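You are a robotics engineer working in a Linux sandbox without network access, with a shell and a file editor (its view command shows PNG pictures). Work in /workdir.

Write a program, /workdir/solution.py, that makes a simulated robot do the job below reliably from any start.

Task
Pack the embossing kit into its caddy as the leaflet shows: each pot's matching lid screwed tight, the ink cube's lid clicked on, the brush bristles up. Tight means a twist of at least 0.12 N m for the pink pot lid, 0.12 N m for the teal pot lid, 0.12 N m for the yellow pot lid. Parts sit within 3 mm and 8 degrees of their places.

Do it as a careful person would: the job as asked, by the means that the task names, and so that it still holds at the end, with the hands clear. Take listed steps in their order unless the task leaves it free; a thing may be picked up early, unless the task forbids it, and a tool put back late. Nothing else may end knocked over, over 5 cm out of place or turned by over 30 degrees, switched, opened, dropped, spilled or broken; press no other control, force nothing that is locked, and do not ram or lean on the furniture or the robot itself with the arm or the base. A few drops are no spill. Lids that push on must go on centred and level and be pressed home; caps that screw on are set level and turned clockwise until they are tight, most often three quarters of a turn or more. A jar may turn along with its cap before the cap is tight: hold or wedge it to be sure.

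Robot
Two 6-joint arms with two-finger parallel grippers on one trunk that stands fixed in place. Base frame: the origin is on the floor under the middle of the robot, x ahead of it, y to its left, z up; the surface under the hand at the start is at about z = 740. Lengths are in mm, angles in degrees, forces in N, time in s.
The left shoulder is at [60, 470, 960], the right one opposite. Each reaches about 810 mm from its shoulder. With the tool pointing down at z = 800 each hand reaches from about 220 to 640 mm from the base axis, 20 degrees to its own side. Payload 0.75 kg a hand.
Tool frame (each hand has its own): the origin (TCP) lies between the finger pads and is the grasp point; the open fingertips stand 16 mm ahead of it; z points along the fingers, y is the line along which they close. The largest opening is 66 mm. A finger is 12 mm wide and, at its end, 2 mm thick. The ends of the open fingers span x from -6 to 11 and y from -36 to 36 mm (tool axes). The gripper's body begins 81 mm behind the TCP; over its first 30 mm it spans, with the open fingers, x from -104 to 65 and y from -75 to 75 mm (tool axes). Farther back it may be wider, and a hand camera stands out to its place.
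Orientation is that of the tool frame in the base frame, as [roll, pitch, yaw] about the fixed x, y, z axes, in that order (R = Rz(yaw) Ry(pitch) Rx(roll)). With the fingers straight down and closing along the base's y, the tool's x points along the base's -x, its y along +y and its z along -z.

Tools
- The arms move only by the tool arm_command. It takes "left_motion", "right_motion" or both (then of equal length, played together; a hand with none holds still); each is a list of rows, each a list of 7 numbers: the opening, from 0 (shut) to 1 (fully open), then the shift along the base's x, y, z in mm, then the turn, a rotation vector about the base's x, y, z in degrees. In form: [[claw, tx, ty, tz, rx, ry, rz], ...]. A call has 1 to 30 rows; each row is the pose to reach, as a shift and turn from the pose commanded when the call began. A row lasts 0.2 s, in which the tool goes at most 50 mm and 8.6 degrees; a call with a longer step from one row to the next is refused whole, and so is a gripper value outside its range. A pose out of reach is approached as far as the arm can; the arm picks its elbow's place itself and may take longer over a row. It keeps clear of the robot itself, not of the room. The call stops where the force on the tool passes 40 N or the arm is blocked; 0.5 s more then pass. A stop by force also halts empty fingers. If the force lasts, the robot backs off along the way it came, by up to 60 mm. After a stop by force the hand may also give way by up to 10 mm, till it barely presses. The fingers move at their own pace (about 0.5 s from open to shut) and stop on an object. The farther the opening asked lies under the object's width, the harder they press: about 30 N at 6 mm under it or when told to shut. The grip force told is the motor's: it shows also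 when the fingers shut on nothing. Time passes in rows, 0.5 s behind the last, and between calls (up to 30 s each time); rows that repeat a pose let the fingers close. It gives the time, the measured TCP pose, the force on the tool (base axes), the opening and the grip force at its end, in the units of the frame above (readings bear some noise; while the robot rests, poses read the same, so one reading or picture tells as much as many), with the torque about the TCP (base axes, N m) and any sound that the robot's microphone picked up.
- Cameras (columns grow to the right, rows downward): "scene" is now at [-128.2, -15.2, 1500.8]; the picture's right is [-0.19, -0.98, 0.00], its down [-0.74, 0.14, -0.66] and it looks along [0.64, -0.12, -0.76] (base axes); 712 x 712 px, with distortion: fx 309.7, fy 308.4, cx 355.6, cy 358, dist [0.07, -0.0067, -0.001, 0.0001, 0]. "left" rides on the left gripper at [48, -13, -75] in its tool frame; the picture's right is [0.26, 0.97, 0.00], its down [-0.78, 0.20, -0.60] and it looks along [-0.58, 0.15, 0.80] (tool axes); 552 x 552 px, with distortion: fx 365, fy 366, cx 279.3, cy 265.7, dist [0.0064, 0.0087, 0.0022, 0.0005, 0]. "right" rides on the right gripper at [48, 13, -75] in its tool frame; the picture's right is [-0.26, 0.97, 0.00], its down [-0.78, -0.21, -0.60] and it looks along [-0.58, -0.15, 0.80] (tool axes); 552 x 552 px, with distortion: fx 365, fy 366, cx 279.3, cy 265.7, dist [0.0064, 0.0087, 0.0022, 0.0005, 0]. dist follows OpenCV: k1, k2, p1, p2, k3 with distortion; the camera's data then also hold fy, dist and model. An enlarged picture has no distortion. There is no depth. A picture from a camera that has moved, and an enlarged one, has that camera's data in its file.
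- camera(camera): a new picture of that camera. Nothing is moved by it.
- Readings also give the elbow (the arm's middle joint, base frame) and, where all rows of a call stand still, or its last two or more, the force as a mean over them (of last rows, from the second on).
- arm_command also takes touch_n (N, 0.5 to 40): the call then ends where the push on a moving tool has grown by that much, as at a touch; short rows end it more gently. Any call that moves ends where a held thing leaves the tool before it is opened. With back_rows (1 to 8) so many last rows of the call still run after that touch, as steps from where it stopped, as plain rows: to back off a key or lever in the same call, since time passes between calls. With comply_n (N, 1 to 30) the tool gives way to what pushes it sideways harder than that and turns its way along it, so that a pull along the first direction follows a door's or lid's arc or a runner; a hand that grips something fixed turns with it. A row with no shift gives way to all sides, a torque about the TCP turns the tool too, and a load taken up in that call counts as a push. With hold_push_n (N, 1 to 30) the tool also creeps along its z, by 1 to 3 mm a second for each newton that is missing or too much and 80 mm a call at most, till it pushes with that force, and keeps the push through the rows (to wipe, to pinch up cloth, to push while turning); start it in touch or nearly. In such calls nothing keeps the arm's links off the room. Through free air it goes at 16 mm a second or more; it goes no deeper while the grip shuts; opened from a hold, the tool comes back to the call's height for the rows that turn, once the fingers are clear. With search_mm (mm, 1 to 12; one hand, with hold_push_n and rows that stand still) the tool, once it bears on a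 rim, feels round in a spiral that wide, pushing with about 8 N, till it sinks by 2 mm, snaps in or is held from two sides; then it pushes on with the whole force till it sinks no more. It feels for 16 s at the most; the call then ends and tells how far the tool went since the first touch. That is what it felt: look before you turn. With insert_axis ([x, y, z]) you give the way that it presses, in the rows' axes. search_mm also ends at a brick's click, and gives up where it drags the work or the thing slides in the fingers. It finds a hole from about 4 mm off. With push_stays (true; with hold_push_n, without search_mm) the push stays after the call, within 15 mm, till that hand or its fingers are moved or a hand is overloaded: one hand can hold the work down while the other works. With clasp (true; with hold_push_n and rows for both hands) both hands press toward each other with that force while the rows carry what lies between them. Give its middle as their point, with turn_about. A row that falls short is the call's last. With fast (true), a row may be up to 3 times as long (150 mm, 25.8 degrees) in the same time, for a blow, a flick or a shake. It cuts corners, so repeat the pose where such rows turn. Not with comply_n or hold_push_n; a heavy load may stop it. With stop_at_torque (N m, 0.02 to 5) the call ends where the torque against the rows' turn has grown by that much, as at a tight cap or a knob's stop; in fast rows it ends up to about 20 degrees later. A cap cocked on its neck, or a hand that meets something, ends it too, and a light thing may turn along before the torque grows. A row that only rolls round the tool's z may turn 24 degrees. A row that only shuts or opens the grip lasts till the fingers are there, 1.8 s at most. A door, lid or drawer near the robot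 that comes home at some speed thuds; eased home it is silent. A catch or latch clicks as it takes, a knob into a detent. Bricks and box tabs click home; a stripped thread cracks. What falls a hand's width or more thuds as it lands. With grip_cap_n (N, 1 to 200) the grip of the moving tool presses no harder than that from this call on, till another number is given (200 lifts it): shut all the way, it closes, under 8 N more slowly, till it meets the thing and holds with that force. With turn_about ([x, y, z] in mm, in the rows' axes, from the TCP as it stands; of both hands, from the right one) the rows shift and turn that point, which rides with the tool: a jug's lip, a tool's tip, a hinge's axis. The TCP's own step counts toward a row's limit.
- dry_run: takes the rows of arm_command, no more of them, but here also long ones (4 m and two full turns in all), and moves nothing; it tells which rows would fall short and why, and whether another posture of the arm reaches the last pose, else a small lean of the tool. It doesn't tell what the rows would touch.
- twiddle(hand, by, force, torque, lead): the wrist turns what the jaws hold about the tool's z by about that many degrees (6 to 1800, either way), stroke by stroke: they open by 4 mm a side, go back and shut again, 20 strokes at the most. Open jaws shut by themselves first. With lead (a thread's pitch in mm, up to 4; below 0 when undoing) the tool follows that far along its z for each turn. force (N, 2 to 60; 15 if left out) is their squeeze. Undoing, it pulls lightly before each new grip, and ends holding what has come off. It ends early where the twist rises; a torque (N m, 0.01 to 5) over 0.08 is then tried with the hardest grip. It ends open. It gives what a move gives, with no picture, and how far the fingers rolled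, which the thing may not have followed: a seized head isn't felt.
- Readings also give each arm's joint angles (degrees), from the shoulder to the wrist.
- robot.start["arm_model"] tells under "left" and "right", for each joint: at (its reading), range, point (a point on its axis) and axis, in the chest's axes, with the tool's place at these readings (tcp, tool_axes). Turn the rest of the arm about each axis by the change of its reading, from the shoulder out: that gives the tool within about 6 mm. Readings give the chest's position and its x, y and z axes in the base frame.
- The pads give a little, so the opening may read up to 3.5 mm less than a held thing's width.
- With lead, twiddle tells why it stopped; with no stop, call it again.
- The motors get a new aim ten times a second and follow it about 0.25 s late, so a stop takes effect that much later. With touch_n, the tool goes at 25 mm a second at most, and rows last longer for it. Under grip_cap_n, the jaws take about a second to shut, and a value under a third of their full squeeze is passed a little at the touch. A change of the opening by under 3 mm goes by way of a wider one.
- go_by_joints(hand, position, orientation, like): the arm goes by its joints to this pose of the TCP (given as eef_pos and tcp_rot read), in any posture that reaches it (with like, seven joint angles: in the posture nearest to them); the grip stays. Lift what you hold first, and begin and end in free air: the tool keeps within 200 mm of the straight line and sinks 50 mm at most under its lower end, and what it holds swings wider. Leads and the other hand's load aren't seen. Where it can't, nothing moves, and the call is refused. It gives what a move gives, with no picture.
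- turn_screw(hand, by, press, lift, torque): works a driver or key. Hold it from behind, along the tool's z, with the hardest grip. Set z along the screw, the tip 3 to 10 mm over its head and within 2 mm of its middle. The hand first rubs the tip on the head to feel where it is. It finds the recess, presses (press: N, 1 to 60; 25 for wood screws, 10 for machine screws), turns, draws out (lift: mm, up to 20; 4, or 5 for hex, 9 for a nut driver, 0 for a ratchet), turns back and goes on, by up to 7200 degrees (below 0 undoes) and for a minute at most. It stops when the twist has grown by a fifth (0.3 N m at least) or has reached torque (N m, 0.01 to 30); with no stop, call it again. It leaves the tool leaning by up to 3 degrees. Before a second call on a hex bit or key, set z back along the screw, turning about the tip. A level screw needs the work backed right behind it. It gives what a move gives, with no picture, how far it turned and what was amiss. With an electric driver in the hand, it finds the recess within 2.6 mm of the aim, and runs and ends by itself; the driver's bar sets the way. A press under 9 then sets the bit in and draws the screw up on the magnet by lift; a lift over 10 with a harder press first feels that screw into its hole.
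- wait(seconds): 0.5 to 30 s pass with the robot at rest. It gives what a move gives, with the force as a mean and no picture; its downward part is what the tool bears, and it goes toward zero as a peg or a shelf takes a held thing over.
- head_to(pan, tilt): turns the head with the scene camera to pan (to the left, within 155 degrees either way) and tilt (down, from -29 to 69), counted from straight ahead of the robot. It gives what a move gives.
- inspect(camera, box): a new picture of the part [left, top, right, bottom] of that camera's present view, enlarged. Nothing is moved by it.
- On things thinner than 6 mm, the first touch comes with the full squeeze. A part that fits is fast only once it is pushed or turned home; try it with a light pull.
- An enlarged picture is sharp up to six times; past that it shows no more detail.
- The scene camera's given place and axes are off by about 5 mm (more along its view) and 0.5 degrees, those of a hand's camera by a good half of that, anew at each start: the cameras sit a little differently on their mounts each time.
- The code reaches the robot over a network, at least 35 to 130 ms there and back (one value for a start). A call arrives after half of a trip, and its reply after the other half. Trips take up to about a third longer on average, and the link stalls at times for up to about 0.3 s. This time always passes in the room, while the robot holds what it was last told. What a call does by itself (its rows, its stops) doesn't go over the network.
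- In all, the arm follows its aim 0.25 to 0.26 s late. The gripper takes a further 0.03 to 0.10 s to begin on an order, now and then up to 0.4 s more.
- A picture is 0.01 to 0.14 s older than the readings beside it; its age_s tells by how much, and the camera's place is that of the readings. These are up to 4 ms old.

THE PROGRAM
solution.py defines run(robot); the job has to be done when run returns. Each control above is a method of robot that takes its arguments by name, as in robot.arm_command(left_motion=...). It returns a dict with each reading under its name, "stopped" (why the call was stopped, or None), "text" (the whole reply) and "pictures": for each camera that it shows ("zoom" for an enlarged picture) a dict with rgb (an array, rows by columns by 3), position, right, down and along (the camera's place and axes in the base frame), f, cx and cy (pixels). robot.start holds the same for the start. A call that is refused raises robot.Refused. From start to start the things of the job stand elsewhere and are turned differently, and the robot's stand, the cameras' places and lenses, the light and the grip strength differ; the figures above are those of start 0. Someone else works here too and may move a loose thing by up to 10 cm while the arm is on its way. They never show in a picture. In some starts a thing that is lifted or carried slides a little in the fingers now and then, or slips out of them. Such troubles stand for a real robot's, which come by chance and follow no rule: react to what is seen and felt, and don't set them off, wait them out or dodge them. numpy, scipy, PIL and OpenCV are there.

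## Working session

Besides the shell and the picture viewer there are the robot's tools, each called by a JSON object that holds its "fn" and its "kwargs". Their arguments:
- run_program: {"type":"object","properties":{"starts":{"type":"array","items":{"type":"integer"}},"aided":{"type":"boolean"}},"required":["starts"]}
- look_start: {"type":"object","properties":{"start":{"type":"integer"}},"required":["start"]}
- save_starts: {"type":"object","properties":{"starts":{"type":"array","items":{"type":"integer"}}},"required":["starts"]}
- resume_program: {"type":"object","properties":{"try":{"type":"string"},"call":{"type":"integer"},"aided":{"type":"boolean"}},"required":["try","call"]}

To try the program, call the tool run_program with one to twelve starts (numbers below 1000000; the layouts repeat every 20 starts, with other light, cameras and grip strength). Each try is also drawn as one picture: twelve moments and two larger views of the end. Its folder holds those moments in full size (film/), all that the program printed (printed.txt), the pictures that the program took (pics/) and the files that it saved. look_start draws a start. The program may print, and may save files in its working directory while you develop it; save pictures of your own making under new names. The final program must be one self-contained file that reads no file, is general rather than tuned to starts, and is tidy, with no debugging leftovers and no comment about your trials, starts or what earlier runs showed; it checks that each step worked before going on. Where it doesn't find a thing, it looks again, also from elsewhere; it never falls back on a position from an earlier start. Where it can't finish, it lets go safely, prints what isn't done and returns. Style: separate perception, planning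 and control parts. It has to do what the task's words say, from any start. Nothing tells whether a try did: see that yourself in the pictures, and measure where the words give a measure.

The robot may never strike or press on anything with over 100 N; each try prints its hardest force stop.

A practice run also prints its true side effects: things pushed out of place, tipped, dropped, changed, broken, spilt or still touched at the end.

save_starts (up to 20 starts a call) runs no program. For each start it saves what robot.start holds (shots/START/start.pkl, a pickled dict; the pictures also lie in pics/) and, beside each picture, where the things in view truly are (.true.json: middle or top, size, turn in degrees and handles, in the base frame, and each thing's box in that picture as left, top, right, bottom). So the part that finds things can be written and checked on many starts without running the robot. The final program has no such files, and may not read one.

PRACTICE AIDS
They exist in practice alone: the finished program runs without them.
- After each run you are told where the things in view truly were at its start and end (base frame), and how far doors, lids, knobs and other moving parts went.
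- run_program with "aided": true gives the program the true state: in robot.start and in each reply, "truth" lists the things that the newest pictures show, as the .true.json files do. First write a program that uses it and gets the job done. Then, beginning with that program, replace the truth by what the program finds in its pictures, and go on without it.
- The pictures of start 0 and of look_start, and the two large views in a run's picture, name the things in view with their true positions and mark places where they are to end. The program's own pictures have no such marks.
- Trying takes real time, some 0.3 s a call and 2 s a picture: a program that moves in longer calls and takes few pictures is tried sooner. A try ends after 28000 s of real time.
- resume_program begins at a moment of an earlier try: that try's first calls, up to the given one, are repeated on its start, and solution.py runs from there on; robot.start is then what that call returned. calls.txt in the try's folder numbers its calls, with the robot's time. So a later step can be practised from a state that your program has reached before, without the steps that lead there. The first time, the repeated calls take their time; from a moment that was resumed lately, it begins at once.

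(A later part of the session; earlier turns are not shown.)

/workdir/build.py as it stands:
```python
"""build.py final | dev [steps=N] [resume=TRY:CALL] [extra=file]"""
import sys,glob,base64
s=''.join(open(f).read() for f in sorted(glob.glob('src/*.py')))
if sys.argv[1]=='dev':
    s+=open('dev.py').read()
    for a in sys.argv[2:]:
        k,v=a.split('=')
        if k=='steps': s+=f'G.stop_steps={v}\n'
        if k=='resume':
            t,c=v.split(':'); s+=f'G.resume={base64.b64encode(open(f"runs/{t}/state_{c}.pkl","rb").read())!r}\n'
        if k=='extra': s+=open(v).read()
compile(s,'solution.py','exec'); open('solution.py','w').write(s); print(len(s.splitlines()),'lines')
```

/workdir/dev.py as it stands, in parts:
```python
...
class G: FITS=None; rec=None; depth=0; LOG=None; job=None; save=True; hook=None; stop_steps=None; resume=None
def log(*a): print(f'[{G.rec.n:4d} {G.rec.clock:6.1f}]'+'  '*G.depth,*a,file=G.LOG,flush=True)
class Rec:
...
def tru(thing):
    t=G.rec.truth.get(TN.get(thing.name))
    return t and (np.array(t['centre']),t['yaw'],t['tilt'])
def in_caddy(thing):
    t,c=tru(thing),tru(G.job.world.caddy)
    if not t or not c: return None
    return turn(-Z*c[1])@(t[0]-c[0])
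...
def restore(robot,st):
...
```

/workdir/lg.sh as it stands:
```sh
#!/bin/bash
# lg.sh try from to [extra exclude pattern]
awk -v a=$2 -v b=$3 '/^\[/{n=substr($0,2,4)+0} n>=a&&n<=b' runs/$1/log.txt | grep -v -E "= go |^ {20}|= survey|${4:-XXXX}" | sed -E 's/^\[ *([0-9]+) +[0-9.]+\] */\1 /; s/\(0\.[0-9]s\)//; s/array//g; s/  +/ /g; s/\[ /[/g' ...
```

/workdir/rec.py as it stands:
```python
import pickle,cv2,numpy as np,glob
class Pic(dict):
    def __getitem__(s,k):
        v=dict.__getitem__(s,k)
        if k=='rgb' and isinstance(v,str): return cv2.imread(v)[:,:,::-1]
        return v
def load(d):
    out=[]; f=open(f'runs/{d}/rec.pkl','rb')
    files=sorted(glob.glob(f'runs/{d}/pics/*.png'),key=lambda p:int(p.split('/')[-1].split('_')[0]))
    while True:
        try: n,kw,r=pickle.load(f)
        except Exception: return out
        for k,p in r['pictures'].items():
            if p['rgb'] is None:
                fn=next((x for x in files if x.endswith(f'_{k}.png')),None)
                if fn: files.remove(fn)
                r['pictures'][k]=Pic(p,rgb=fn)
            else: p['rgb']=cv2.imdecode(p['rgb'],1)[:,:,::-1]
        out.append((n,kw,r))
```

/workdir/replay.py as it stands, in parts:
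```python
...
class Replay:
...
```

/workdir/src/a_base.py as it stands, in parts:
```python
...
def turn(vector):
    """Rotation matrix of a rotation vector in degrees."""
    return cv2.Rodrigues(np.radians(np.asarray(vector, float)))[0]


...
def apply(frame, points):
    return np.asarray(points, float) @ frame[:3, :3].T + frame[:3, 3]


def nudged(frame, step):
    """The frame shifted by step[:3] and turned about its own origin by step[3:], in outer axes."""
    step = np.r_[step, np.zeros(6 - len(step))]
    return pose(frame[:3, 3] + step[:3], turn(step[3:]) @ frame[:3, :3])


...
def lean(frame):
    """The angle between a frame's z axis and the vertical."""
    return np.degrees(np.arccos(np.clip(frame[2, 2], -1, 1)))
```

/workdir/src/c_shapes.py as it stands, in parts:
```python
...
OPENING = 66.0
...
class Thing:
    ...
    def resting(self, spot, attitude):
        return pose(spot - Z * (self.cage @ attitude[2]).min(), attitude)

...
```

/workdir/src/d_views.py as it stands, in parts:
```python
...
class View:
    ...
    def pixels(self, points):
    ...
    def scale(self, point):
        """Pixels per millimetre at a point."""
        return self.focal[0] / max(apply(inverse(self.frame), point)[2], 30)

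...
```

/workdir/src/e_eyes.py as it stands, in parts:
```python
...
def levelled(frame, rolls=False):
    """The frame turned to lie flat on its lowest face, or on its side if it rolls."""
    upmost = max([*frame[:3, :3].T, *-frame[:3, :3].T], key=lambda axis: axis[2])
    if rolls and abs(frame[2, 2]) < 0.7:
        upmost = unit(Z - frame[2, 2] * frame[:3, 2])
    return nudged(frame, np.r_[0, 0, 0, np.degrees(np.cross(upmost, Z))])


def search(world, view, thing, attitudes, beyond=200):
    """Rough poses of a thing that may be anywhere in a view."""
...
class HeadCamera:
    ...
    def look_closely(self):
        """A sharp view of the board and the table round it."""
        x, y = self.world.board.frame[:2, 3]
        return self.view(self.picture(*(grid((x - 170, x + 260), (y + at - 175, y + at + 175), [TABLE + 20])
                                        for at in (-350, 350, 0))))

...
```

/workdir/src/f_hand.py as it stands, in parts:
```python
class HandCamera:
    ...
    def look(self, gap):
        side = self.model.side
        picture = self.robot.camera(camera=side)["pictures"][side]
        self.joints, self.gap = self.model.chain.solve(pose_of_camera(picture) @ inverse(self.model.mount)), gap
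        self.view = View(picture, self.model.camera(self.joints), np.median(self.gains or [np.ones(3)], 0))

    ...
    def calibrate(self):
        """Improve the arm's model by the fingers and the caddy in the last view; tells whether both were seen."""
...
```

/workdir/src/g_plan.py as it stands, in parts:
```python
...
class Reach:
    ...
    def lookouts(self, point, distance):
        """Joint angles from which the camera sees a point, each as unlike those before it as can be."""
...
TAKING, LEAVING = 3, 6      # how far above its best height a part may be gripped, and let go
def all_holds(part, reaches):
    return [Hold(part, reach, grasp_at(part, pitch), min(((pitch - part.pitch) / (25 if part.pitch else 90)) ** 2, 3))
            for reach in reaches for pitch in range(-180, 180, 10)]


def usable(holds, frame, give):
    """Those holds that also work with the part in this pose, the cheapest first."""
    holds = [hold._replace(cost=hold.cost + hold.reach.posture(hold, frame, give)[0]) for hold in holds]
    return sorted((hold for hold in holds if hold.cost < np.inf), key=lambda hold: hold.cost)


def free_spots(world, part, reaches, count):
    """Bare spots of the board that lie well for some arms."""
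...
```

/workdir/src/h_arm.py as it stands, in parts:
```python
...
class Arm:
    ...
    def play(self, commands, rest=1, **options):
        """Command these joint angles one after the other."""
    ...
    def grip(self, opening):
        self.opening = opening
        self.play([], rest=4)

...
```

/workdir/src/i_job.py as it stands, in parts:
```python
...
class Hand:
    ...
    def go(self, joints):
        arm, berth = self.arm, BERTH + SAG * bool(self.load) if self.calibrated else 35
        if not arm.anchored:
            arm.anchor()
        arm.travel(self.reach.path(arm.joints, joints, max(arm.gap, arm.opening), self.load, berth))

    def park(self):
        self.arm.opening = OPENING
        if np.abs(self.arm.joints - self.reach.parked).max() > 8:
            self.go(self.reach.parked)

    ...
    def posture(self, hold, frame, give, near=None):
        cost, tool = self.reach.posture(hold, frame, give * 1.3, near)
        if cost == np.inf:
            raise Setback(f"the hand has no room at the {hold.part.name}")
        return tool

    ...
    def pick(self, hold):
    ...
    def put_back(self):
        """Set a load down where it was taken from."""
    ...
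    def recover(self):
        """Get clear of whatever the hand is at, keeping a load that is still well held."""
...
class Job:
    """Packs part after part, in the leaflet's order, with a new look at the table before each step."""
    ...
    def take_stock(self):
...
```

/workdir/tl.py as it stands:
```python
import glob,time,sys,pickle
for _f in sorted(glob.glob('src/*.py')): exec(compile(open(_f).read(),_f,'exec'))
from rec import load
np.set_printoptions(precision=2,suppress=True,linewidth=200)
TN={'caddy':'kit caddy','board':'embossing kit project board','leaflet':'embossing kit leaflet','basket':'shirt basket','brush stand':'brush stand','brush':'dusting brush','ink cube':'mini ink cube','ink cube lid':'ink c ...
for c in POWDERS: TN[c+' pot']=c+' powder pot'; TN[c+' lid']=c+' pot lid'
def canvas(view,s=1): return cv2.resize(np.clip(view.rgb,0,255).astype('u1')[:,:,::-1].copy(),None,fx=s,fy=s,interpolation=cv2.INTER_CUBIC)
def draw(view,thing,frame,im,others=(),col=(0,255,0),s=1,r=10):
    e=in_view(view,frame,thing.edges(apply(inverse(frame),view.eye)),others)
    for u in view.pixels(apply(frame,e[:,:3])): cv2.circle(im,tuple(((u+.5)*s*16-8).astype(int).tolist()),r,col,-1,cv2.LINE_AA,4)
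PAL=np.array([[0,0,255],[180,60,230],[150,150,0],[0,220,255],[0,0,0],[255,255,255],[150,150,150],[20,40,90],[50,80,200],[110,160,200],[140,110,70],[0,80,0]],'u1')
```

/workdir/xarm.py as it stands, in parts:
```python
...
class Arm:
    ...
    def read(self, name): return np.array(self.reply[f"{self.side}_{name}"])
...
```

```bash
cd /workdir && W=170 ./lg.sh 048_start60 190 260 | head -70; ls runs/048_start60/pics | sed -n 50,90p | tr '\n' ' '
```

```text
190 = lower () left 0.1 miss [0.34 0.37 0.14] turn [-0.1 0.2 0.3] F [-3.5 -1.2 5.7] 
190 = come_down miss [0.4 0.4 0.1 -0.1 0.2 0.3] 
191 = grip gap 40.8 force 24.1 
193 = grasp_on change [-0. -0.1 -1.2 -0.1 0.6 -0. ] sup [0.88, 0.88, 0.92, 0.92, 0.91, 0.87, 0.87] at [349.6 -326.7 776.5] lean 0.8 ERR [-0.8 0.4 0.6] tilt 0 
193 put right None
194 !! INJECTED drop of pink lid row 12 of 16 (([515., -211., 777.]), 61.0, 180)
195 !! put the pink lid is not between the fingers
195 STEP
199 carry pink lid
199 pick right Hold(pink lid,right,pitch 0,cost 0.1)
201 = measure pink lid sup 0.96 like 0.89 shown 1.00 doubt 0.00 at [506.8 -206.3 777.1] lean 0.0 ERR [-0.4 -0.5 0.2] tilt 180 
204 = home_in miss [-0.69 -0.35 17.6 ] 
209 = lower () left -0.7 miss [-0.76 0.38 -0.71] turn [-0.3 0.2 -0.1] F [-5.2 -3.7 4.6] 
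209 = come_down miss [-0.7 0.4 -0.7 -0.3 0.2 -0.1] 
210 = grip gap 41.5 force 24.0 
212 = grasp_on change [-0.4 -0.1 -1.7 -0.1 0.3 -0. ] sup [0.82, 0.96, 0.96, 0.96, 0.96, 0.96, 0.96] at [504.2 -206.1 793.7] lean 1.0 ERR [-0.1 -0. 0.8] tilt 180 
212 put right None
214 = grasp_on change [-0.1 0. 0.2 -0.1 0.1 -0.1] sup [0.81, 0.83, 0.95, 0.95, 0.95, 0.95, 0.94] at [457.3 -189. 901.2] lean 0.4 ERR [-0.2 -1. 0.3] tilt 180 
214 = measure pink pot sup 0.75 like 0.63 shown 0.79 doubt 0.00 at [443.3 -201.4 779.9] lean 0.0 ERR [-0. -0.3 0.1] tilt 0 
214 hover right <[443.3 -201.4 800.9] lean 0> <[446.4 -198.5 809.1] lean 180> 19
216 = grasp_on change [0.1 -0. -0.4 -0. 0.7 0. ] sup [0.7, 0.73, 0.83, 0.83, 0.81, 0.81, 0.34] at [443.3 -201. 822.7] lean 0.7 ERR [0.3 -0.5 0.9] tilt 179 
219 = lower (14,) left 13.3 miss [-0.47 -0.35 13.31] turn [-0.7 0.9 0. ] F [-6.3 -4.7 2.7] 
222 = home_in miss [0.72 -0.17 13.17] 
226 = lower () left 10.3 miss [0.62 0.73 10.27] turn [-0.6 0.6 0.1] F [-7.6 -4.9 13.1] 
227 = press 3.0 at [441.9 -201.4 805.1] F [2.6 1.2 9.6] M [-0.27 0.28 -0.01] q [35. 34. 87. -2. 59. -6.] 
229 = lower () left 10.1 miss [1.1 1.07 10.13] turn [-0.7 0.3 0.1] F [-2.9 -0.5 14.9] 
229 !! put the pink lid does not go in
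229 STEP
231 carry_on right
236 = grasp_on change [-0. -0. 0.2 0.1 -0.4 -0.1] sup [0.87, 0.96, 0.96, 0.96, 0.96, 0.96, 0.96] at [506.1 -205. 804.1] lean 0.7 ERR [0.1 0.4 1.3] tilt 180 
236 put right None
238 = grasp_on change [-0.1 0.1 0.2 -0.1 -0. -0.1] sup [0.79, 0.79, 0.95, 0.95, 0.95, 0.95, 0.95] at [455.9 -190.3 901.9] lean 0.2 ERR [-0.2 -0.3 1.1] tilt 179 
238 = measure pink pot sup 0.76 like 0.57 shown 0.77 doubt 0.00 at [443.8 -200.9 779.9] lean 0.0 ERR [0.1 0.7 0.1] tilt 0 
238 hover right <[443.8 -200.9 800.9] lean 0> <[446.7 -198.6 809. ] lean 179> 19
240 = grasp_on change [0.2 -0. -0.5 -0. 0.3 -0. ] sup [0.72, 0.71, 0.77, 0.78, 0.72, 0.77, 0.31] at [445.1 -198. 824.1] lean 0.3 ERR [0. 0.4 1.2] tilt 179 
243 = lower (14,) left 14.4 miss [-0.71 -1.08 14.45] turn [-1.6 1.4 -0.2] F [-11.1 -7.6 3. ] 
245 = home_in miss [-0.14 0.43 14.64] 
249 = lower () left 10.4 miss [1.32 1.05 10.41] turn [-1.2 1.1 -0.1] F [-6. -4.4 11.4] 
250 = press 3.0 at [441.7 -202.1 805.4] F [6.4 4.4 8.5] M [-0.2 0.24 -0.01] q [35. 35. 86. -2. 61. -6.] 
252 = lower () left 10.3 miss [0.63 0.77 10.35] turn [-1.3 1.4 0. ] F [-5.8 -2.6 11.3] 
252 !! put the pink lid does not go in
252 STEP
254 carry_on right
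259 = grasp_on change [-0.1 -0. 0.2 0.1 -0.4 -0.1] sup [0.85, 0.95, 0.95, 0.95, 0.95, 0.95, 0.95] at [506.4 -204.8 804. ] lean 0.5 ERR [-0.6 0.2 1.2] tilt 180 
259 put right None
068_right.png 070_zoom.json 070_zoom.png 071_zoom.json 071_zoom.png 072_zoom.json 072_zoom.png 076_right.json 076_right.png 084_right.json 084_right.png 086_right.json 086_right.png 089_zoom.json 089_zoom.png 090_zoom.json 090_zoom.png 091_zoom.json 091_zoom.png 094_right.json 094_right.png 1001_right.json 1001_right.png 1003_right.json 1003_right.png 1020_zoom.json 1020_zoom.png 1021_zoom.json 1021_zoom.png 1022_zoom.json 1022_zoom.png 1023_right.json 1023_right.png 1025_right.json 1025_right.png 1027_right.json 1027_right.png 102_right.json 102_right.png 1042_zoom.json 1042_zoom.png 
```

```bash
cd /workdir && cat mont.py; ls runs/048_start60/pics | grep -E "^(18[0-9]|19[0-9]|20[0-9]|21[0-9])_.*png" | tr '\n' ' '; W=150 ./lg.sh 048_start70 556 580 | head -14;  ls runs/048_start70/pics | grep -E "^(55[0-9]|56[0-9]|57[0-9])_.*png" | tr '\n' ' '
```

```text
import sys,cv2,numpy as np
# usage: mont.py out cols size files...
out,cols,size=sys.argv[1],int(sys.argv[2]),int(sys.argv[3])
ims=[]
for f in sys.argv[4:]:
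    im=cv2.imread(f)
    s=size/max(im.shape[:2]); im=cv2.resize(im,None,fx=s,fy=s,interpolation=cv2.INTER_AREA if s<1 else cv2.INTER_CUBIC)
    c=np.zeros((size,size,3),np.uint8); c[:im.shape[0],:im.shape[1]]=im[:size,:size]
    cv2.putText(c,f.split('/')[-1][:-4],(3,14),0,0.5,(0,0,255),1)
    ims.append(c)
while len(ims)%cols: ims.append(ims[0]*0)
cv2.imwrite(out,np.vstack([np.hstack(ims[i:i+cols]) for i in range(0,len(ims),cols)]))
184_left.png 188_left.png 190_left.png 207_zoom.png 208_zoom.png 209_zoom.png 211_right.png 556 !! INJECTED drop of yellow lid row 19 of 24 (([410., -55., 755.]), 151.0, 180)
557 !! put the yellow lid is not between the fingers
557 STEP
562 carry yellow lid
562 pick right Hold(yellow lid,right,pitch -20,cost 1.0)
564 = measure yellow lid sup 0.98 like 0.92 shown 1.00 doubt 0.01 at [411.4 -56.7 755.3] lean 0.1 ERR [-1.6 -1. 0.4] tilt 180 
566 = home_in miss [-0.28 0.72 14.46] 
569 = lower () left -0.2 miss [0.19 -0.58 -0.22] turn [-0.4 -0.3 0. ] F [-8.1 -8.6 4.1] 
569 = come_down miss [0.1 -0.5 -0.2 -0.4 -0.3 0. ] 
570 = grip gap 41.5 force 33.7 
572 = grasp_on change [-1.1 -0. -1.4 -0.2 -0.6 0. ] sup [0.47, 0.85, 0.88, 0.88, 0.29, 0.85, 0.49] at [411.2 -57.2 775.2] lean 0.4 ERR [-0.1 -0.7 1.3]
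572 put right None
574 = grasp_on change [-0.1 -0.1 0.7 0.1 0.1 -0. ] sup [0.36, 0.9, 0.91, 0.93, 0.4, 0.9, 0.48] at [479.6 -28. 902.6] lean 0.2 ERR [-0.3 -0.4 0.7] tilt
574 = measure yellow pot sup 0.82 like 0.61 shown 0.76 doubt 0.00 at [493.1 -16.8 780.1] lean 0.0 ERR [0.6 -0.6 0.2] tilt 0 
555_left.png 569_left.png 
```

```bash
cd /workdir && cat replay.py t5.py && python t14.py 048_start60:187,186,185,184,201 048_start70:564
```

```text
"""offline replay of a recorded try up to a call; then G.job is the program's state"""
exec(open('tl.py').read())
exec(compile(open('dev.py').read(),'dev.py','exec'))
class Done(BaseException): pass
class Replay:
    class Refused(Exception): pass
    def __init__(s,calls,first,last): s.calls=calls; s.n=first; s.last=last; s.start=next(c[2] for c in calls[first::-1] if 'left_tcp_rot' in c[2])
    def __getattr__(s,name):
        def call(**kw):
            s.n+=1
            if s.n>s.last or s.n>=len(s.calls): raise Done()
            n,k,r=s.calls[s.n]
            while n!=name and n=='arm_command': s.n+=1; G.rec.n+=1; n,k,r=s.calls[s.n]
            if n!=name:
                if name=='arm_command': s.n-=1; G.rec.n-=1; return next(c[2] for c in s.calls[s.n::-1] if c[0] in('arm_command','start'))
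                print('DIVERGED at',s.n,n,name); raise Done()
            if 'refused' in r: raise s.Refused(r['refused'])
            return r
        return call
_inst=False
def replay(d,last,first=None,out=None):
    """run from the last saved state at or before first (default: before last) up to call last"""
    global _inst
    if not _inst: instrument(); _inst=True
    calls=load(d); G.save=False; G.LOG=out or open('/dev/null','w'); G.depth=0
    ns=sorted(int(f.split('_')[-1][:-4]) for f in glob.glob(f'runs/{d}/state_*.pkl'))
    first=max(n for n in ns if n<=(last-1 if first is None else first))
    rec=Rec(Replay(calls,first,last)); rec.n=first
    for c in calls[:first+1]:
        for t in c[2].get('truth',[]): rec.truth[t['name']]=t
    G.job=restore(rec,pickle.load(open(f'runs/{d}/state_{first}.pkl','rb'))) if first else Job(rec)
    try: G.job.run()
    except Done: pass
    return G.job
"""t5.py [-a] try[:call]... : redo the recorded hand-camera fits with the present code; prints the poor ones (-a: all), draws them -> v/o.png"""
import os; os.environ['OMP_NUM_THREADS']='1'
exec(open('replay.py').read()); cv2.setNumThreads(1)
from multiprocessing import Pool
instrument(); G.LOG=open('/dev/null','w'); G.save=False
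def cases(d):
    f=open(f'runs/{d}/fits.pkl','rb')
    while True:
        try: yield pickle.load(f)
        except EOFError: return
C={}
def prepare(d,case):
    kind,n,side,gap,name,st,truth=case
    if d not in C: C.clear(); C[d]=load(d)
    while C[d][n][0]!='camera': n-=1
    rec=Rec(Replay(C[d],n-1,n)); rec.n=n-1; rec.truth=truth; job=G.job=restore(rec,st); h=job.hands[side=='right']; h.camera.look(gap)
    return job,h,(h.load.part if kind=='grasp_on' else next(t for t in job.world.things if t.name==name))
def one(a):
    d,case=a; kind,n=case[:2]; job,h,th=prepare(d,case); cam=h.camera; t=tru(th); t0=time.time(); msg=''
    try:
        if kind=='measure': before=th.frame; cam.measure(th,h.load,99); frame=th.frame
        else: before=cam.tool@inverse(h.load.grasp); frame=cam.tool@inverse(cam.grasp_on(h.load))
    except Setback as e: frame=before; msg='FAIL'
    e=frame[:3,3]-t[0]; s=1.2; im=canvas(cam.view,s); draw(cam.view,th,frame,im,s=s,r=14); cv2.putText(im,f'{d[:3]} {n}',(5,25),0,.8,(255,255,255),2)
    return d,n,kind,th.name,e,lean(frame)-t[2],f'{d} {n} {kind} {th.name} {msg} lean {lean(frame):.1f}/{t[2]} moved {np.linalg.norm(step_between(before,frame)[:3]):.1f} sup {[round(float(f.support),2) for f in G.fits[-(2 if kind=="measure" else 7):]]} {time.time()-t0:.1f}s',im
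if __name__=='__main__':
    todo=[]
    for a in sys.argv[1:]:
        if a!='-a':
            d,_,c=a.partition(':'); todo+=[(d,k) for k in cases(d) if not c or str(k[1]) in c.split(',')]
    with Pool(2) as p: res=p.map(one,todo,8)
    ims=[]; E=[]
    for d,n,kind,name,e,dl,line,im in res:
        e=e-np.median([r[4] for r in res if r[0]==d],0)*(len(res)>9); E.append([*e,dl])
        if '-a' in sys.argv or 'FAIL' in line or np.linalg.norm(e)>3.3 or abs(dl)>3.6: print(e.round(1),line); ims.append(im)
    print(len(res),'fits; mean abs',np.minimum(np.abs(E),5).mean(0))
    ims=[cv2.resize(i,(480,480),interpolation=cv2.INTER_AREA) for i in ims[:12]]; n=min(len(ims),2 if len(ims)<5 else 3 if len(ims)<10 else 4)
    while n and len(ims)%n: ims.append(ims[0]*0)
    if n: cv2.imwrite('v/o.png',np.vstack([np.hstack(ims[i:i+n]) for i in range(0,len(ims),n)]))
048_start60 201 pink lid [1.05 1.08 1.08] [(0.97, 0.88, 1.0), (0.96, 0.89, 1.0)]
048_start70 564 yellow lid [0.88 0.92 1.  ] [(0.98, 0.92, 1.0), (0.98, 0.92, 1.0)]
```

View /workdir/v/a.png

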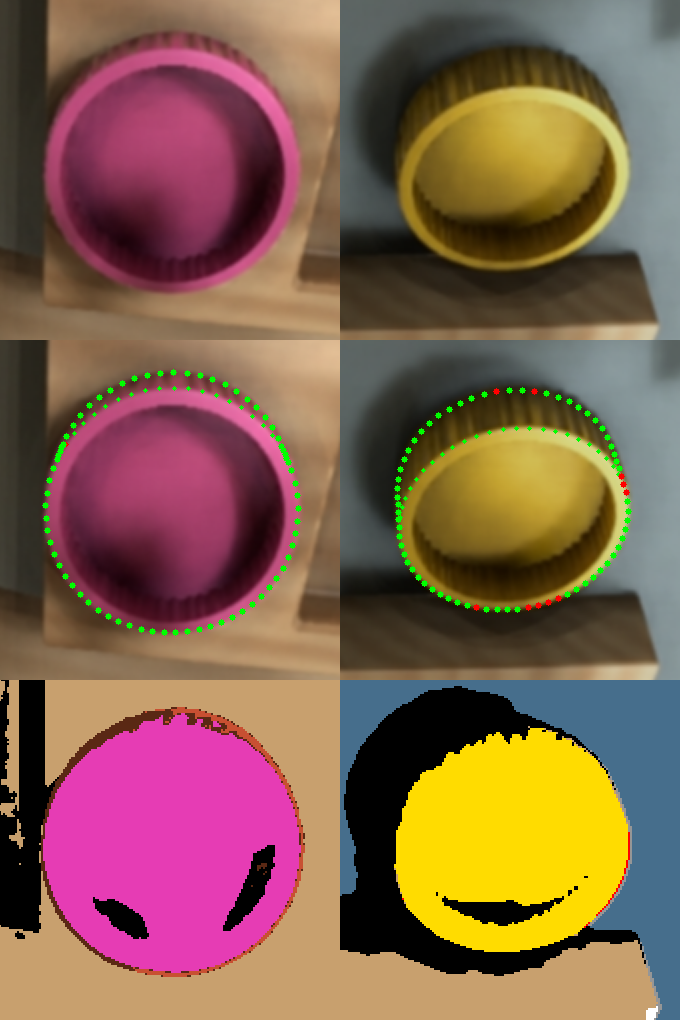

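```bash
cd /workdir && ls runs/048_start66/state_* | sed 's/.*_//; s/.pkl//' | sort -n | tail -22 | tr '\n' ' '; echo; ls runs/048_start73/state_* | sed 's/.*_//; s/.pkl//' | sort -n | tail -22 | tr '\n' ' '; echo; W=170 ./lg.sh 048_start66 756 900 | head -60; grep -E "^ +brush  " runs/048_start66/log.txt | tail -12; cat tl.py
```

```text
335 376 427 458 564 618 649 682 721 736 759 766 772 778 786 820 826 833 840 847 855 862 
202 254 270 301 344 396 434 475 525 546 551 554 557 560 563 566 569 572 575 578 581 611 
757 = grasp_on change [0.8 0. -0.6 0.1 -0.2 -0.2] sup [0.83, 0.83, 0.76, 0.79, 0.79, 0.77, 0.64] at [482.8 -432. 823.6] lean 0.5 ERR [-0.9 1.2 -1.5] tilt 0 
757 put right None
758 !! INJECTED drop of brush row 13 of 28 (([649., -260., 753.]), 145.0, 95)
759 !! put the brush is not between the fingers
759 STEP
763 hunt brush
766 carry brush
766 !! carry no hand can get at the brush
766 STEP
769 hunt brush
772 carry brush
772 !! carry no hand can get at the brush
772 STEP
775 carry brush
775 pick left Hold(brush,left,pitch -30,cost 1.5)
778 !! measure the brush is not where it was
778 STEP
783 carry brush
783 pick left Hold(brush,left,pitch -30,cost 1.5)
786 !! measure the brush is not where it was
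786 STEP
791 carry brush
791 pick right Hold(brush,right,pitch -100,cost 3.7)
793 = measure brush sup 0.53 like -0.08 shown 0.83 doubt 0.11 at [642.6 -255. 755.6] lean 90.0 ERR [-1.2 2.8 2.5] tilt 95 
794 = home_in miss [-3.38 0.97 13.53] 
796 = lower () left -0.3 miss [-0.43 -0.72 -0.36] turn [-0.8 -0.4 -0.1] F [-24.2 -9. 2.7] 
796 = come_down miss [-0.5 -0.5 -0.4 -0.8 -0.4 -0.1] 
797 = grip gap 13.0 force 33.2 
799 = grasp_on change [-0.9 0.1 5.7 0.1 5.3 0.5] sup [0.79, 0.88, 0.96, 0.95, 0.95, 0.9, 0.18] at [643.2 -255.4 767.9] lean 95.6 ERR [-1.3 0.1 -2.1] tilt 95 
799 put right <[369. -170.1 756.9] lean 90>
799 hover right <[369. -170.1 756.9] lean 90> <[361.7 -157.8 775.3] lean 165> 25
801 = grasp_on change [0.1 -0.1 -0.7 0.1 1.5 0.2] sup [0.86, 0.92, 0.9, 0.9, 0.9, 0.9, 0.9] at [371.6 -170.3 785.3] lean 91.6 ERR [0.9 -0.3 -0.5] tilt 90 
804 = lower (20,) left 20.5 miss [-1.02 -0.1 20.52] turn [-1.4 0.1 0.6] F [-7.5 -3.9 3.3] 
807 = home_in miss [-0.21 0.34 20.93] 
817 = lower () left 0.7 miss [0.99 0.51 0.73] turn [-1.3 -0.1 0. ] F [-0.5 0.9 6. ] 
819 = grip gap 27.0 force 0.1 
820 = let_go true (([375., -176., 757.]), -148.0, 89) in caddy [-45.85 172.75 -3. ] 
820 STEP
824 carry brush
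824 pick right Hold(brush,right,pitch -40,cost 2.2)
826 = measure brush sup 0.88 like 0.68 shown 0.92 doubt 0.04 at [371.2 -172.1 757.2] lean 90.0 ERR [-1.9 -0.1 0.3] tilt 89 
826 !! pick the hand has no room at the brush
826 STEP
830 carry brush
830 pick right Hold(brush,right,pitch -40,cost 2.2)
833 = measure brush sup 0.83 like 0.82 shown 0.95 doubt 0.00 at [371.2 -171.7 757. ] lean 90.0 ERR [-1.5 -0.2 0.1] tilt 89 
833 !! pick the hand has no room at the brush
833 STEP
838 carry brush
838 pick right Hold(brush,right,pitch -40,cost 2.2)
840 = measure brush sup 0.88 like 0.66 shown 0.92 doubt 0.04 at [371.1 -172. 757.2] lean 90.0 ERR [-1.7 -0.1 0.3] tilt 89 
840 !! pick the hand has no room at the brush
840 STEP
844 carry brush
844 pick right Hold(brush,right,pitch -40,cost 2.2)
847 = measure brush sup 0.82 like 0.85 shown 0.95 doubt 0.00 at [371.3 -171.5 757. ] lean 90.0 ERR [-1.3 -0.3 0.1] tilt 89 
847 !! pick the hand has no room at the brush
847 STEP
852 carry brush
852 pick right Hold(brush,right,pitch -40,cost 2.2)
                    brush              None (2.5s)
                    brush              None (2.7s)
                    brush              at [250.4 339.  789.2] lean 17.0 ERR [675.  224.9  36.6] tilt 95 (1.8s)
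                    brush              at [250.5 339.4 789.2] lean 16.9 ERR [675.4 224.7  36.6] tilt 95 (1.7s)
                    brush              at [ 641.7 -252.3  755.7] lean 90.0 ERR [1.6 2.8 2.6] tilt 95 (1.8s)
                    brush              at [ 369.1 -170.1  759.9] lean 85.3 ERR [0.6 1.3 3. ] tilt 89 (1.1s)
                    brush              at [ 369.3 -170.1  759.7] lean 85.4 ERR [0.5 1.2 2.8] tilt 89 (1.4s)
                    brush              at [ 369.1 -170.   759.9] lean 85.3 ERR [0.7 1.4 3. ] tilt 89 (1.4s)
                    brush              at [ 369.2 -170.1  759.8] lean 85.3 ERR [0.5 1.3 2.9] tilt 89 (1.3s)
                    brush              at [ 369.3 -170.1  759.7] lean 85.4 ERR [0.5 1.2 2.8] tilt 89 (1.3s)
                    brush              at [ 369.1 -170.   759.9] lean 85.2 ERR [0.6 1.3 3. ] tilt 89 (1.4s)
                    brush              at [ 369.2 -170.1  759.7] lean 85.4 ERR [0.5 1.2 2.8] tilt 89 (1.4s)
import glob,time,sys,pickle
for _f in sorted(glob.glob('src/*.py')): exec(compile(open(_f).read(),_f,'exec'))
from rec import load
np.set_printoptions(precision=2,suppress=True,linewidth=200)
TN={'caddy':'kit caddy','board':'embossing kit project board','leaflet':'embossing kit leaflet','basket':'shirt basket','brush stand':'brush stand','brush':'dusting brush','ink cube':'mini ink cube','ink cube lid':'ink cube lid'}
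for c in POWDERS: TN[c+' pot']=c+' powder pot'; TN[c+' lid']=c+' pot lid'
def canvas(view,s=1): return cv2.resize(np.clip(view.rgb,0,255).astype('u1')[:,:,::-1].copy(),None,fx=s,fy=s,interpolation=cv2.INTER_CUBIC)
def draw(view,thing,frame,im,others=(),col=(0,255,0),s=1,r=10):
    e=in_view(view,frame,thing.edges(apply(inverse(frame),view.eye)),others)
    for u in view.pixels(apply(frame,e[:,:3])): cv2.circle(im,tuple(((u+.5)*s*16-8).astype(int).tolist()),r,col,-1,cv2.LINE_AA,4)
PAL=np.array([[0,0,255],[180,60,230],[150,150,0],[0,220,255],[0,0,0],[255,255,255],[150,150,150],[20,40,90],[50,80,200],[110,160,200],[140,110,70],[0,80,0]],'u1')
```

```bash
cd /workdir && cat > x/scramble.py <<'EOF'

# ---- experiment: turn parts over at random free spots before the job starts
_step=Job.step; _S={'done':False}
def _flip(job,part,rng):
    w=job.world; job.take_stock()
    if part.frame is None: return
    holds=usable(all_holds(part,job.hand_of),part.frame,TAKING); best=[]
    for reach in {h.reach for h in holds}:
        mine=[h for h in holds if h.reach is reach]
        for spot in free_spots(w,part,[reach],2):
            for yaw in rng.permutation(np.arange(0,360,45)):
                rest=nudged(part.resting(spot,turn(Z*yaw)@turn(Y*100)@levelled(part.frame,part.round)[:3,:3]),Z*45)
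                if lean(rest)>min(lean(part.frame)+55,140): best+=[(h.cost,h,rest) for h in usable(mine,rest,0)[:1]]
    if not best: return log('XX no flip',part.name)
    _,hold,rest=min(best,key=lambda b:b[0]); hand=job.hand_of[hold.reach]; hand.pick(hold)
    hand.go(hand.reach.joints(hand.posture(hold,rest,LEAVING))); hand.load=None; hand.arm.grip(OPENING); hand.arm.play([],rest=5)
    hand.look(); log('XX flipped',part.name,tru(part))
def _step2(self):
    if _S['done']: return _step(self)
    _S['done']=True; w=self.world; rng=np.random.default_rng(1)
    self.take_stock()
    for hand in self.hands: self.calibrate(hand)
    named={p.name:p for p in w.parts}
    for name in FLIP:
        try: _flip(self,named[name],rng)
        except Setback as e:
            log('XX',e)
            for hand in self.hands: hand.recover(); hand.put_back()
    self.take_stock(); log('XX scrambled')
    for name in set(FLIP):
        part=named[name]; t=tru(part); print(name,t)
        for hand in self.hands:
            for joints in itertools.islice(hand.reach.lookouts(t[0],175),1):
                with contextlib.suppress(Setback): hand.go(joints); hand.look(); log('XX view',name); hand.park()
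    return True
Job.step=_step2
FLIP=['pink lid','teal lid','yellow lid','ink cube lid','ink cube','ink cube','teal pot','teal pot','brush']
EOF
python build.py dev steps=1 extra=x/scramble.py
```

```text
2078 lines
```

{"fn": "run_program", "kwargs": {"starts": [63,65], "aided": true}}

```text
start 63: the program ran to its end; ended at 206 s after 67 calls; force stops 0; side effects: none; picture: runs/050_start63/film.png
truly, at the start (base frame, mm): kit caddy middle [463.0, 40.0, 760.0], turned 92.0 degrees; pink powder pot middle [421.0, 282.0, 773.0], turned 116.0 degrees; teal powder pot middle [613.0, 256.0, 768.0], turned 171.0 degrees; yellow powder pot middle [525.0, 392.0, 764.0], turned 125.0 degrees; mini ink cube middle [328.0, 83.0, 763.0], turned -83.0 degrees; dusting brush middle [472.0, -319.0, 803.0], turned 91.0 degrees; pink pot lid middle [581.0, -110.0, 755.0], turned 73.0 degrees; teal pot lid middle [423.0, -413.0, 746.0], turned 50.0 degrees; yellow pot lid middle [360.0, -260.0, 755.0], turned 91.0 degrees; ink cube lid middle [581.0, -223.0, 755.0], turned -106.0 degrees; embossing kit project board middle [451.0, -4.0, 744.0], turned -89.0 degrees; brush stand middle [472.0, -319.0, 760.0], turned -89.0 degrees
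truly, at the end (base frame, mm): kit caddy middle [460.0, -18.0, 760.0], turned 91.0 degrees; pink powder pot middle [421.0, 282.0, 773.0], turned 116.0 degrees; teal powder pot middle [613.0, 256.0, 768.0], turned 171.0 degrees; yellow powder pot middle [525.0, 392.0, 764.0], turned 125.0 degrees; mini ink cube middle [328.0, 83.0, 763.0], turned -83.0 degrees; dusting brush middle [472.0, -319.0, 803.0], turned 91.0 degrees; pink pot lid middle [581.0, -110.0, 755.0], turned 73.0 degrees; teal pot lid middle [423.0, -413.0, 746.0], turned 50.0 degrees; yellow pot lid middle [360.0, -260.0, 755.0], turned 91.0 degrees; ink cube lid middle [581.0, -223.0, 755.0], turned -106.0 degrees; brush stand middle [472.0, -319.0, 760.0], turned -89.0 degrees
Setback: the right hand's views of the caddy don't agree
Not done: pink pot, teal pot, yellow pot, pink lid, teal lid, yellow lid, ink cube, ink cube lid, brush.
calls 67 clock 206.2 cpu 20

start 65: the program ran to its end; ended at 551 s after 243 calls; force stops 0; side effects: none; picture: runs/050_start65/film.png
truly, at the start (base frame, mm): kit caddy middle [413.0, -88.0, 760.0], turned -34.0 degrees; pink powder pot middle [415.0, 210.0, 773.0], turned 125.0 degrees; teal powder pot middle [397.0, 69.0, 773.0], turned 107.0 degrees; yellow powder pot middle [289.0, 164.0, 773.0], turned -66.0 degrees; mini ink cube middle [510.0, 206.0, 763.0], turned 116.0 degrees; dusting brush middle [420.0, -390.0, 803.0], turned 90.0 degrees; pink pot lid middle [465.0, -240.0, 755.0], turned 90.0 degrees; teal pot lid middle [337.0, -388.0, 755.0], turned 180.0 degrees; yellow pot lid middle [274.0, -304.0, 755.0], turned 133.0 degrees; ink cube lid middle [366.0, -455.0, 751.0], turned 103.0 degrees; embossing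 kit project board middle [405.0, -75.0, 744.0], turned -90.0 degrees; brush stand middle [420.0, -390.0, 760.0], turned -90.0 degrees; embossing kit leaflet middle [711.0, -32.0, 873.0], turned -92.0 degrees; teal t-shirt middle [609.0, -578.0, 776.0], its own corners (two of the hem, then the upper outer ends) [[605.0, -499.0, 745.0], [613.0, -571.0, 745.0], [511.0, -627.0, 745.0], [686.0, -523.0, 745.0]], the middle of its top edge [586.0, -662.0, 749.0], 20% lying open; shirt basket middle [600.0, -575.0, 765.0], turned -180.0 degrees
truly, at the end (base frame, mm): kit caddy middle [414.0, -88.0, 760.0], turned -34.0 degrees; pink powder pot middle [415.0, 210.0, 773.0], turned 125.0 degrees; teal powder pot middle [412.0, 123.0, 769.0], turned -46.0 degrees; yellow powder pot middle [289.0, 164.0, 773.0], turned -66.0 degrees; mini ink cube middle [510.0, 206.0, 763.0], turned 116.0 degrees; dusting brush middle [291.0, -329.0, 757.0], turned 50.0 degrees; pink pot lid middle [516.0, -314.0, 755.0], turned 156.0 degrees; teal pot lid middle [515.0, -371.0, 755.0], turned -18.0 degrees; yellow pot lid middle [399.0, -256.0, 755.0], turned 27.0 degrees; ink cube lid middle [335.0, -161.0, 769.0], turned -136.0 degrees; brush stand middle [417.0, -391.0, 760.0], turned -90.0 degrees; teal t-shirt middle [609.0, -578.0, 776.0], its own corners (two of the hem, then the upper outer ends) [[605.0, -499.0, 745.0], [613.0, -571.0, 745.0], [511.0, -627.0, 745.0], [686.0, -523.0, 745.0]], the middle of its top edge [586.0, -662.0, 749.0], 20% lying open; shirt basket middle [600.0, -575.0, 765.0], turned -180.0 degrees
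ink cube lid (array([ 335., -161.,  769.]), -136.0, 90)
teal pot (array([412., 123., 769.]), -46.0, 90)
pink lid (array([ 516., -314.,  755.]), 156.0, 180)
ink cube (array([510., 206., 763.]), 116.0, 0)
brush (array([ 291., -329.,  757.]), 50.0, 89)
yellow lid (array([ 399., -256.,  755.]), 27.0, 180)
teal lid (array([ 515., -371.,  755.]), -18.0, 180)
Not done: pink pot, teal pot, yellow pot, pink lid, teal lid, yellow lid, ink cube, ink cube lid, brush.
calls 243 clock 550.9 cpu 44
```

```bash
cd /workdir && grep -E "XX|!!" runs/050_start65/log.txt | cut -c1-160; grep -B12 "XX scrambled" runs/050_start65/log.txt | cut -c20-140; cat > t17.py <<'EOF'
"""t17.py try : crops of flipped parts, head and hand -> v/a.png"""
exec(open('replay.py').read())
d=sys.argv[1]; R=load(d); L=open(f'runs/{d}/log.txt').read()
G.LOG=open('/dev/null','w'); G.save=False
n=int(re.search(r'\[ *(\d+).*XX scrambled',L)[1]); last=max(int(f.split('_')[-1][:-4]) for f in glob.glob(f'runs/{d}/state_*.pkl'))
st=pickle.load(open(f'runs/{d}/state_{last}.pkl','rb'))
rec=Rec(Replay(R,n-3,n)); rec.n=n-3; job=G.job=restore(rec,st); v=job.head.look_closely(); w=job.world; named={p.name:p for p in w.parts}; cols=[]; done=set()
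for k,name in re.findall(r'\[ *(\d+).*XX view (.*)',L):
    if name in done: continue
    done.add(name); p=named[name]; c=apply(w.caddy.frame,in_caddy(p)); u=v.pixels(c).astype(int); r=int(v.scale(c)*p.radius*1.3)
    a=cv2.resize(canvas(v)[u[1]-r:u[1]+r,u[0]-r:u[0]+r],(260,260),interpolation=cv2.INTER_CUBIC)
    pic=[*R[int(k)][2]['pictures'].values()][0]['rgb'][:,:,::-1]; r=int(365/175*p.radius*1.5); u=(279,266-91)
    cols.append(np.vstack([a,cv2.resize(pic[max(u[1]-r,0):u[1]+r,u[0]-r:u[0]+r],(260,260),interpolation=cv2.INTER_CUBIC)]))
cv2.imwrite('v/a.png',np.hstack(cols))
EOF
python t17.py 050_start65
```

```text
[  78  202.0] XX flipped pink lid (array([ 516., -314.,  755.]), 156.0, 180)
[ 104  247.2] XX flipped teal lid (array([ 515., -371.,  755.]), -18.0, 180)
[ 124  282.1] XX flipped yellow lid (array([ 399., -256.,  755.]), 27.0, 180)
[ 146  323.3] XX flipped ink cube lid (array([ 335., -161.,  769.]), -136.0, 90)
[ 152  338.1]   !! pick the hand has no room at the ink cube
[ 152  338.1] XX the hand has no room at the ink cube
[ 158  351.8]   !! pick the hand has no room at the ink cube
[ 158  351.8] XX the hand has no room at the ink cube
[ 179  392.8] XX flipped teal pot (array([412., 123., 769.]), -46.0, 90)
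[ 184  400.8] XX no flip teal pot
[ 208  438.5] XX flipped brush (array([ 291., -329.,  757.]), 50.0, 89)
[ 212  443.5] XX scrambled
[ 215  454.6] XX view ink cube lid
[ 219  468.8] XX view ink cube lid
[ 222  479.7] XX view teal pot
[ 226  494.1] XX view teal pot
[ 230  508.0] XX view pink lid
[ 233  518.5] XX view ink cube
[ 236  528.0] XX view brush
[ 239  536.6] XX view yellow lid
[ 242  546.1] XX view teal lid
urvey 
 caddy              at [409.8 -87.6 759.9] lean 0.0 yaw -33.6 TRUE (array([414., -88., 760.]), -34.0, 0)
 brush stand        at [ 414.7 -389.9  759.9] lean 0.0 ERR [-0.5  0.5  0.1] tilt 0
 pink pot           at [410.4 210.7 773. ] lean 0.0 ERR [1.1 1.2 0.1] tilt 0
 teal pot           at [408.3 124.  768.9] lean 90.1 ERR [ 1.2  1.6 -0. ] tilt 90
 yellow pot         at [284.6 164.3 773. ] lean 0.0 ERR [ 0.7  1.4 -0. ] tilt 0
 pink lid           at [ 513.9 -312.9  755. ] lean 0.0 ERR [0.5 0.4 0.2] tilt 180
 teal lid           at [ 513.1 -370.   755. ] lean 0.0 ERR [0.3 0.2 0.2] tilt 180
 yellow lid         at [ 396.3 -255.8  755. ] lean 0.0 ERR [0.4 0.2 0.1] tilt 180
 ink cube           at [505.7 207.3 763.2] lean 0.1 ERR [1.4 1.3 0.3] tilt 0
 ink cube lid       at [ 332.  -161.2  769.3] lean 89.9 ERR [0.6 0.4 0.3] tilt 90
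 brush              at [ 288.3 -328.5  756.9] lean 90.0 ERR [-0.6  0.7  0. ] tilt 89 (1.5s)
rambled
```

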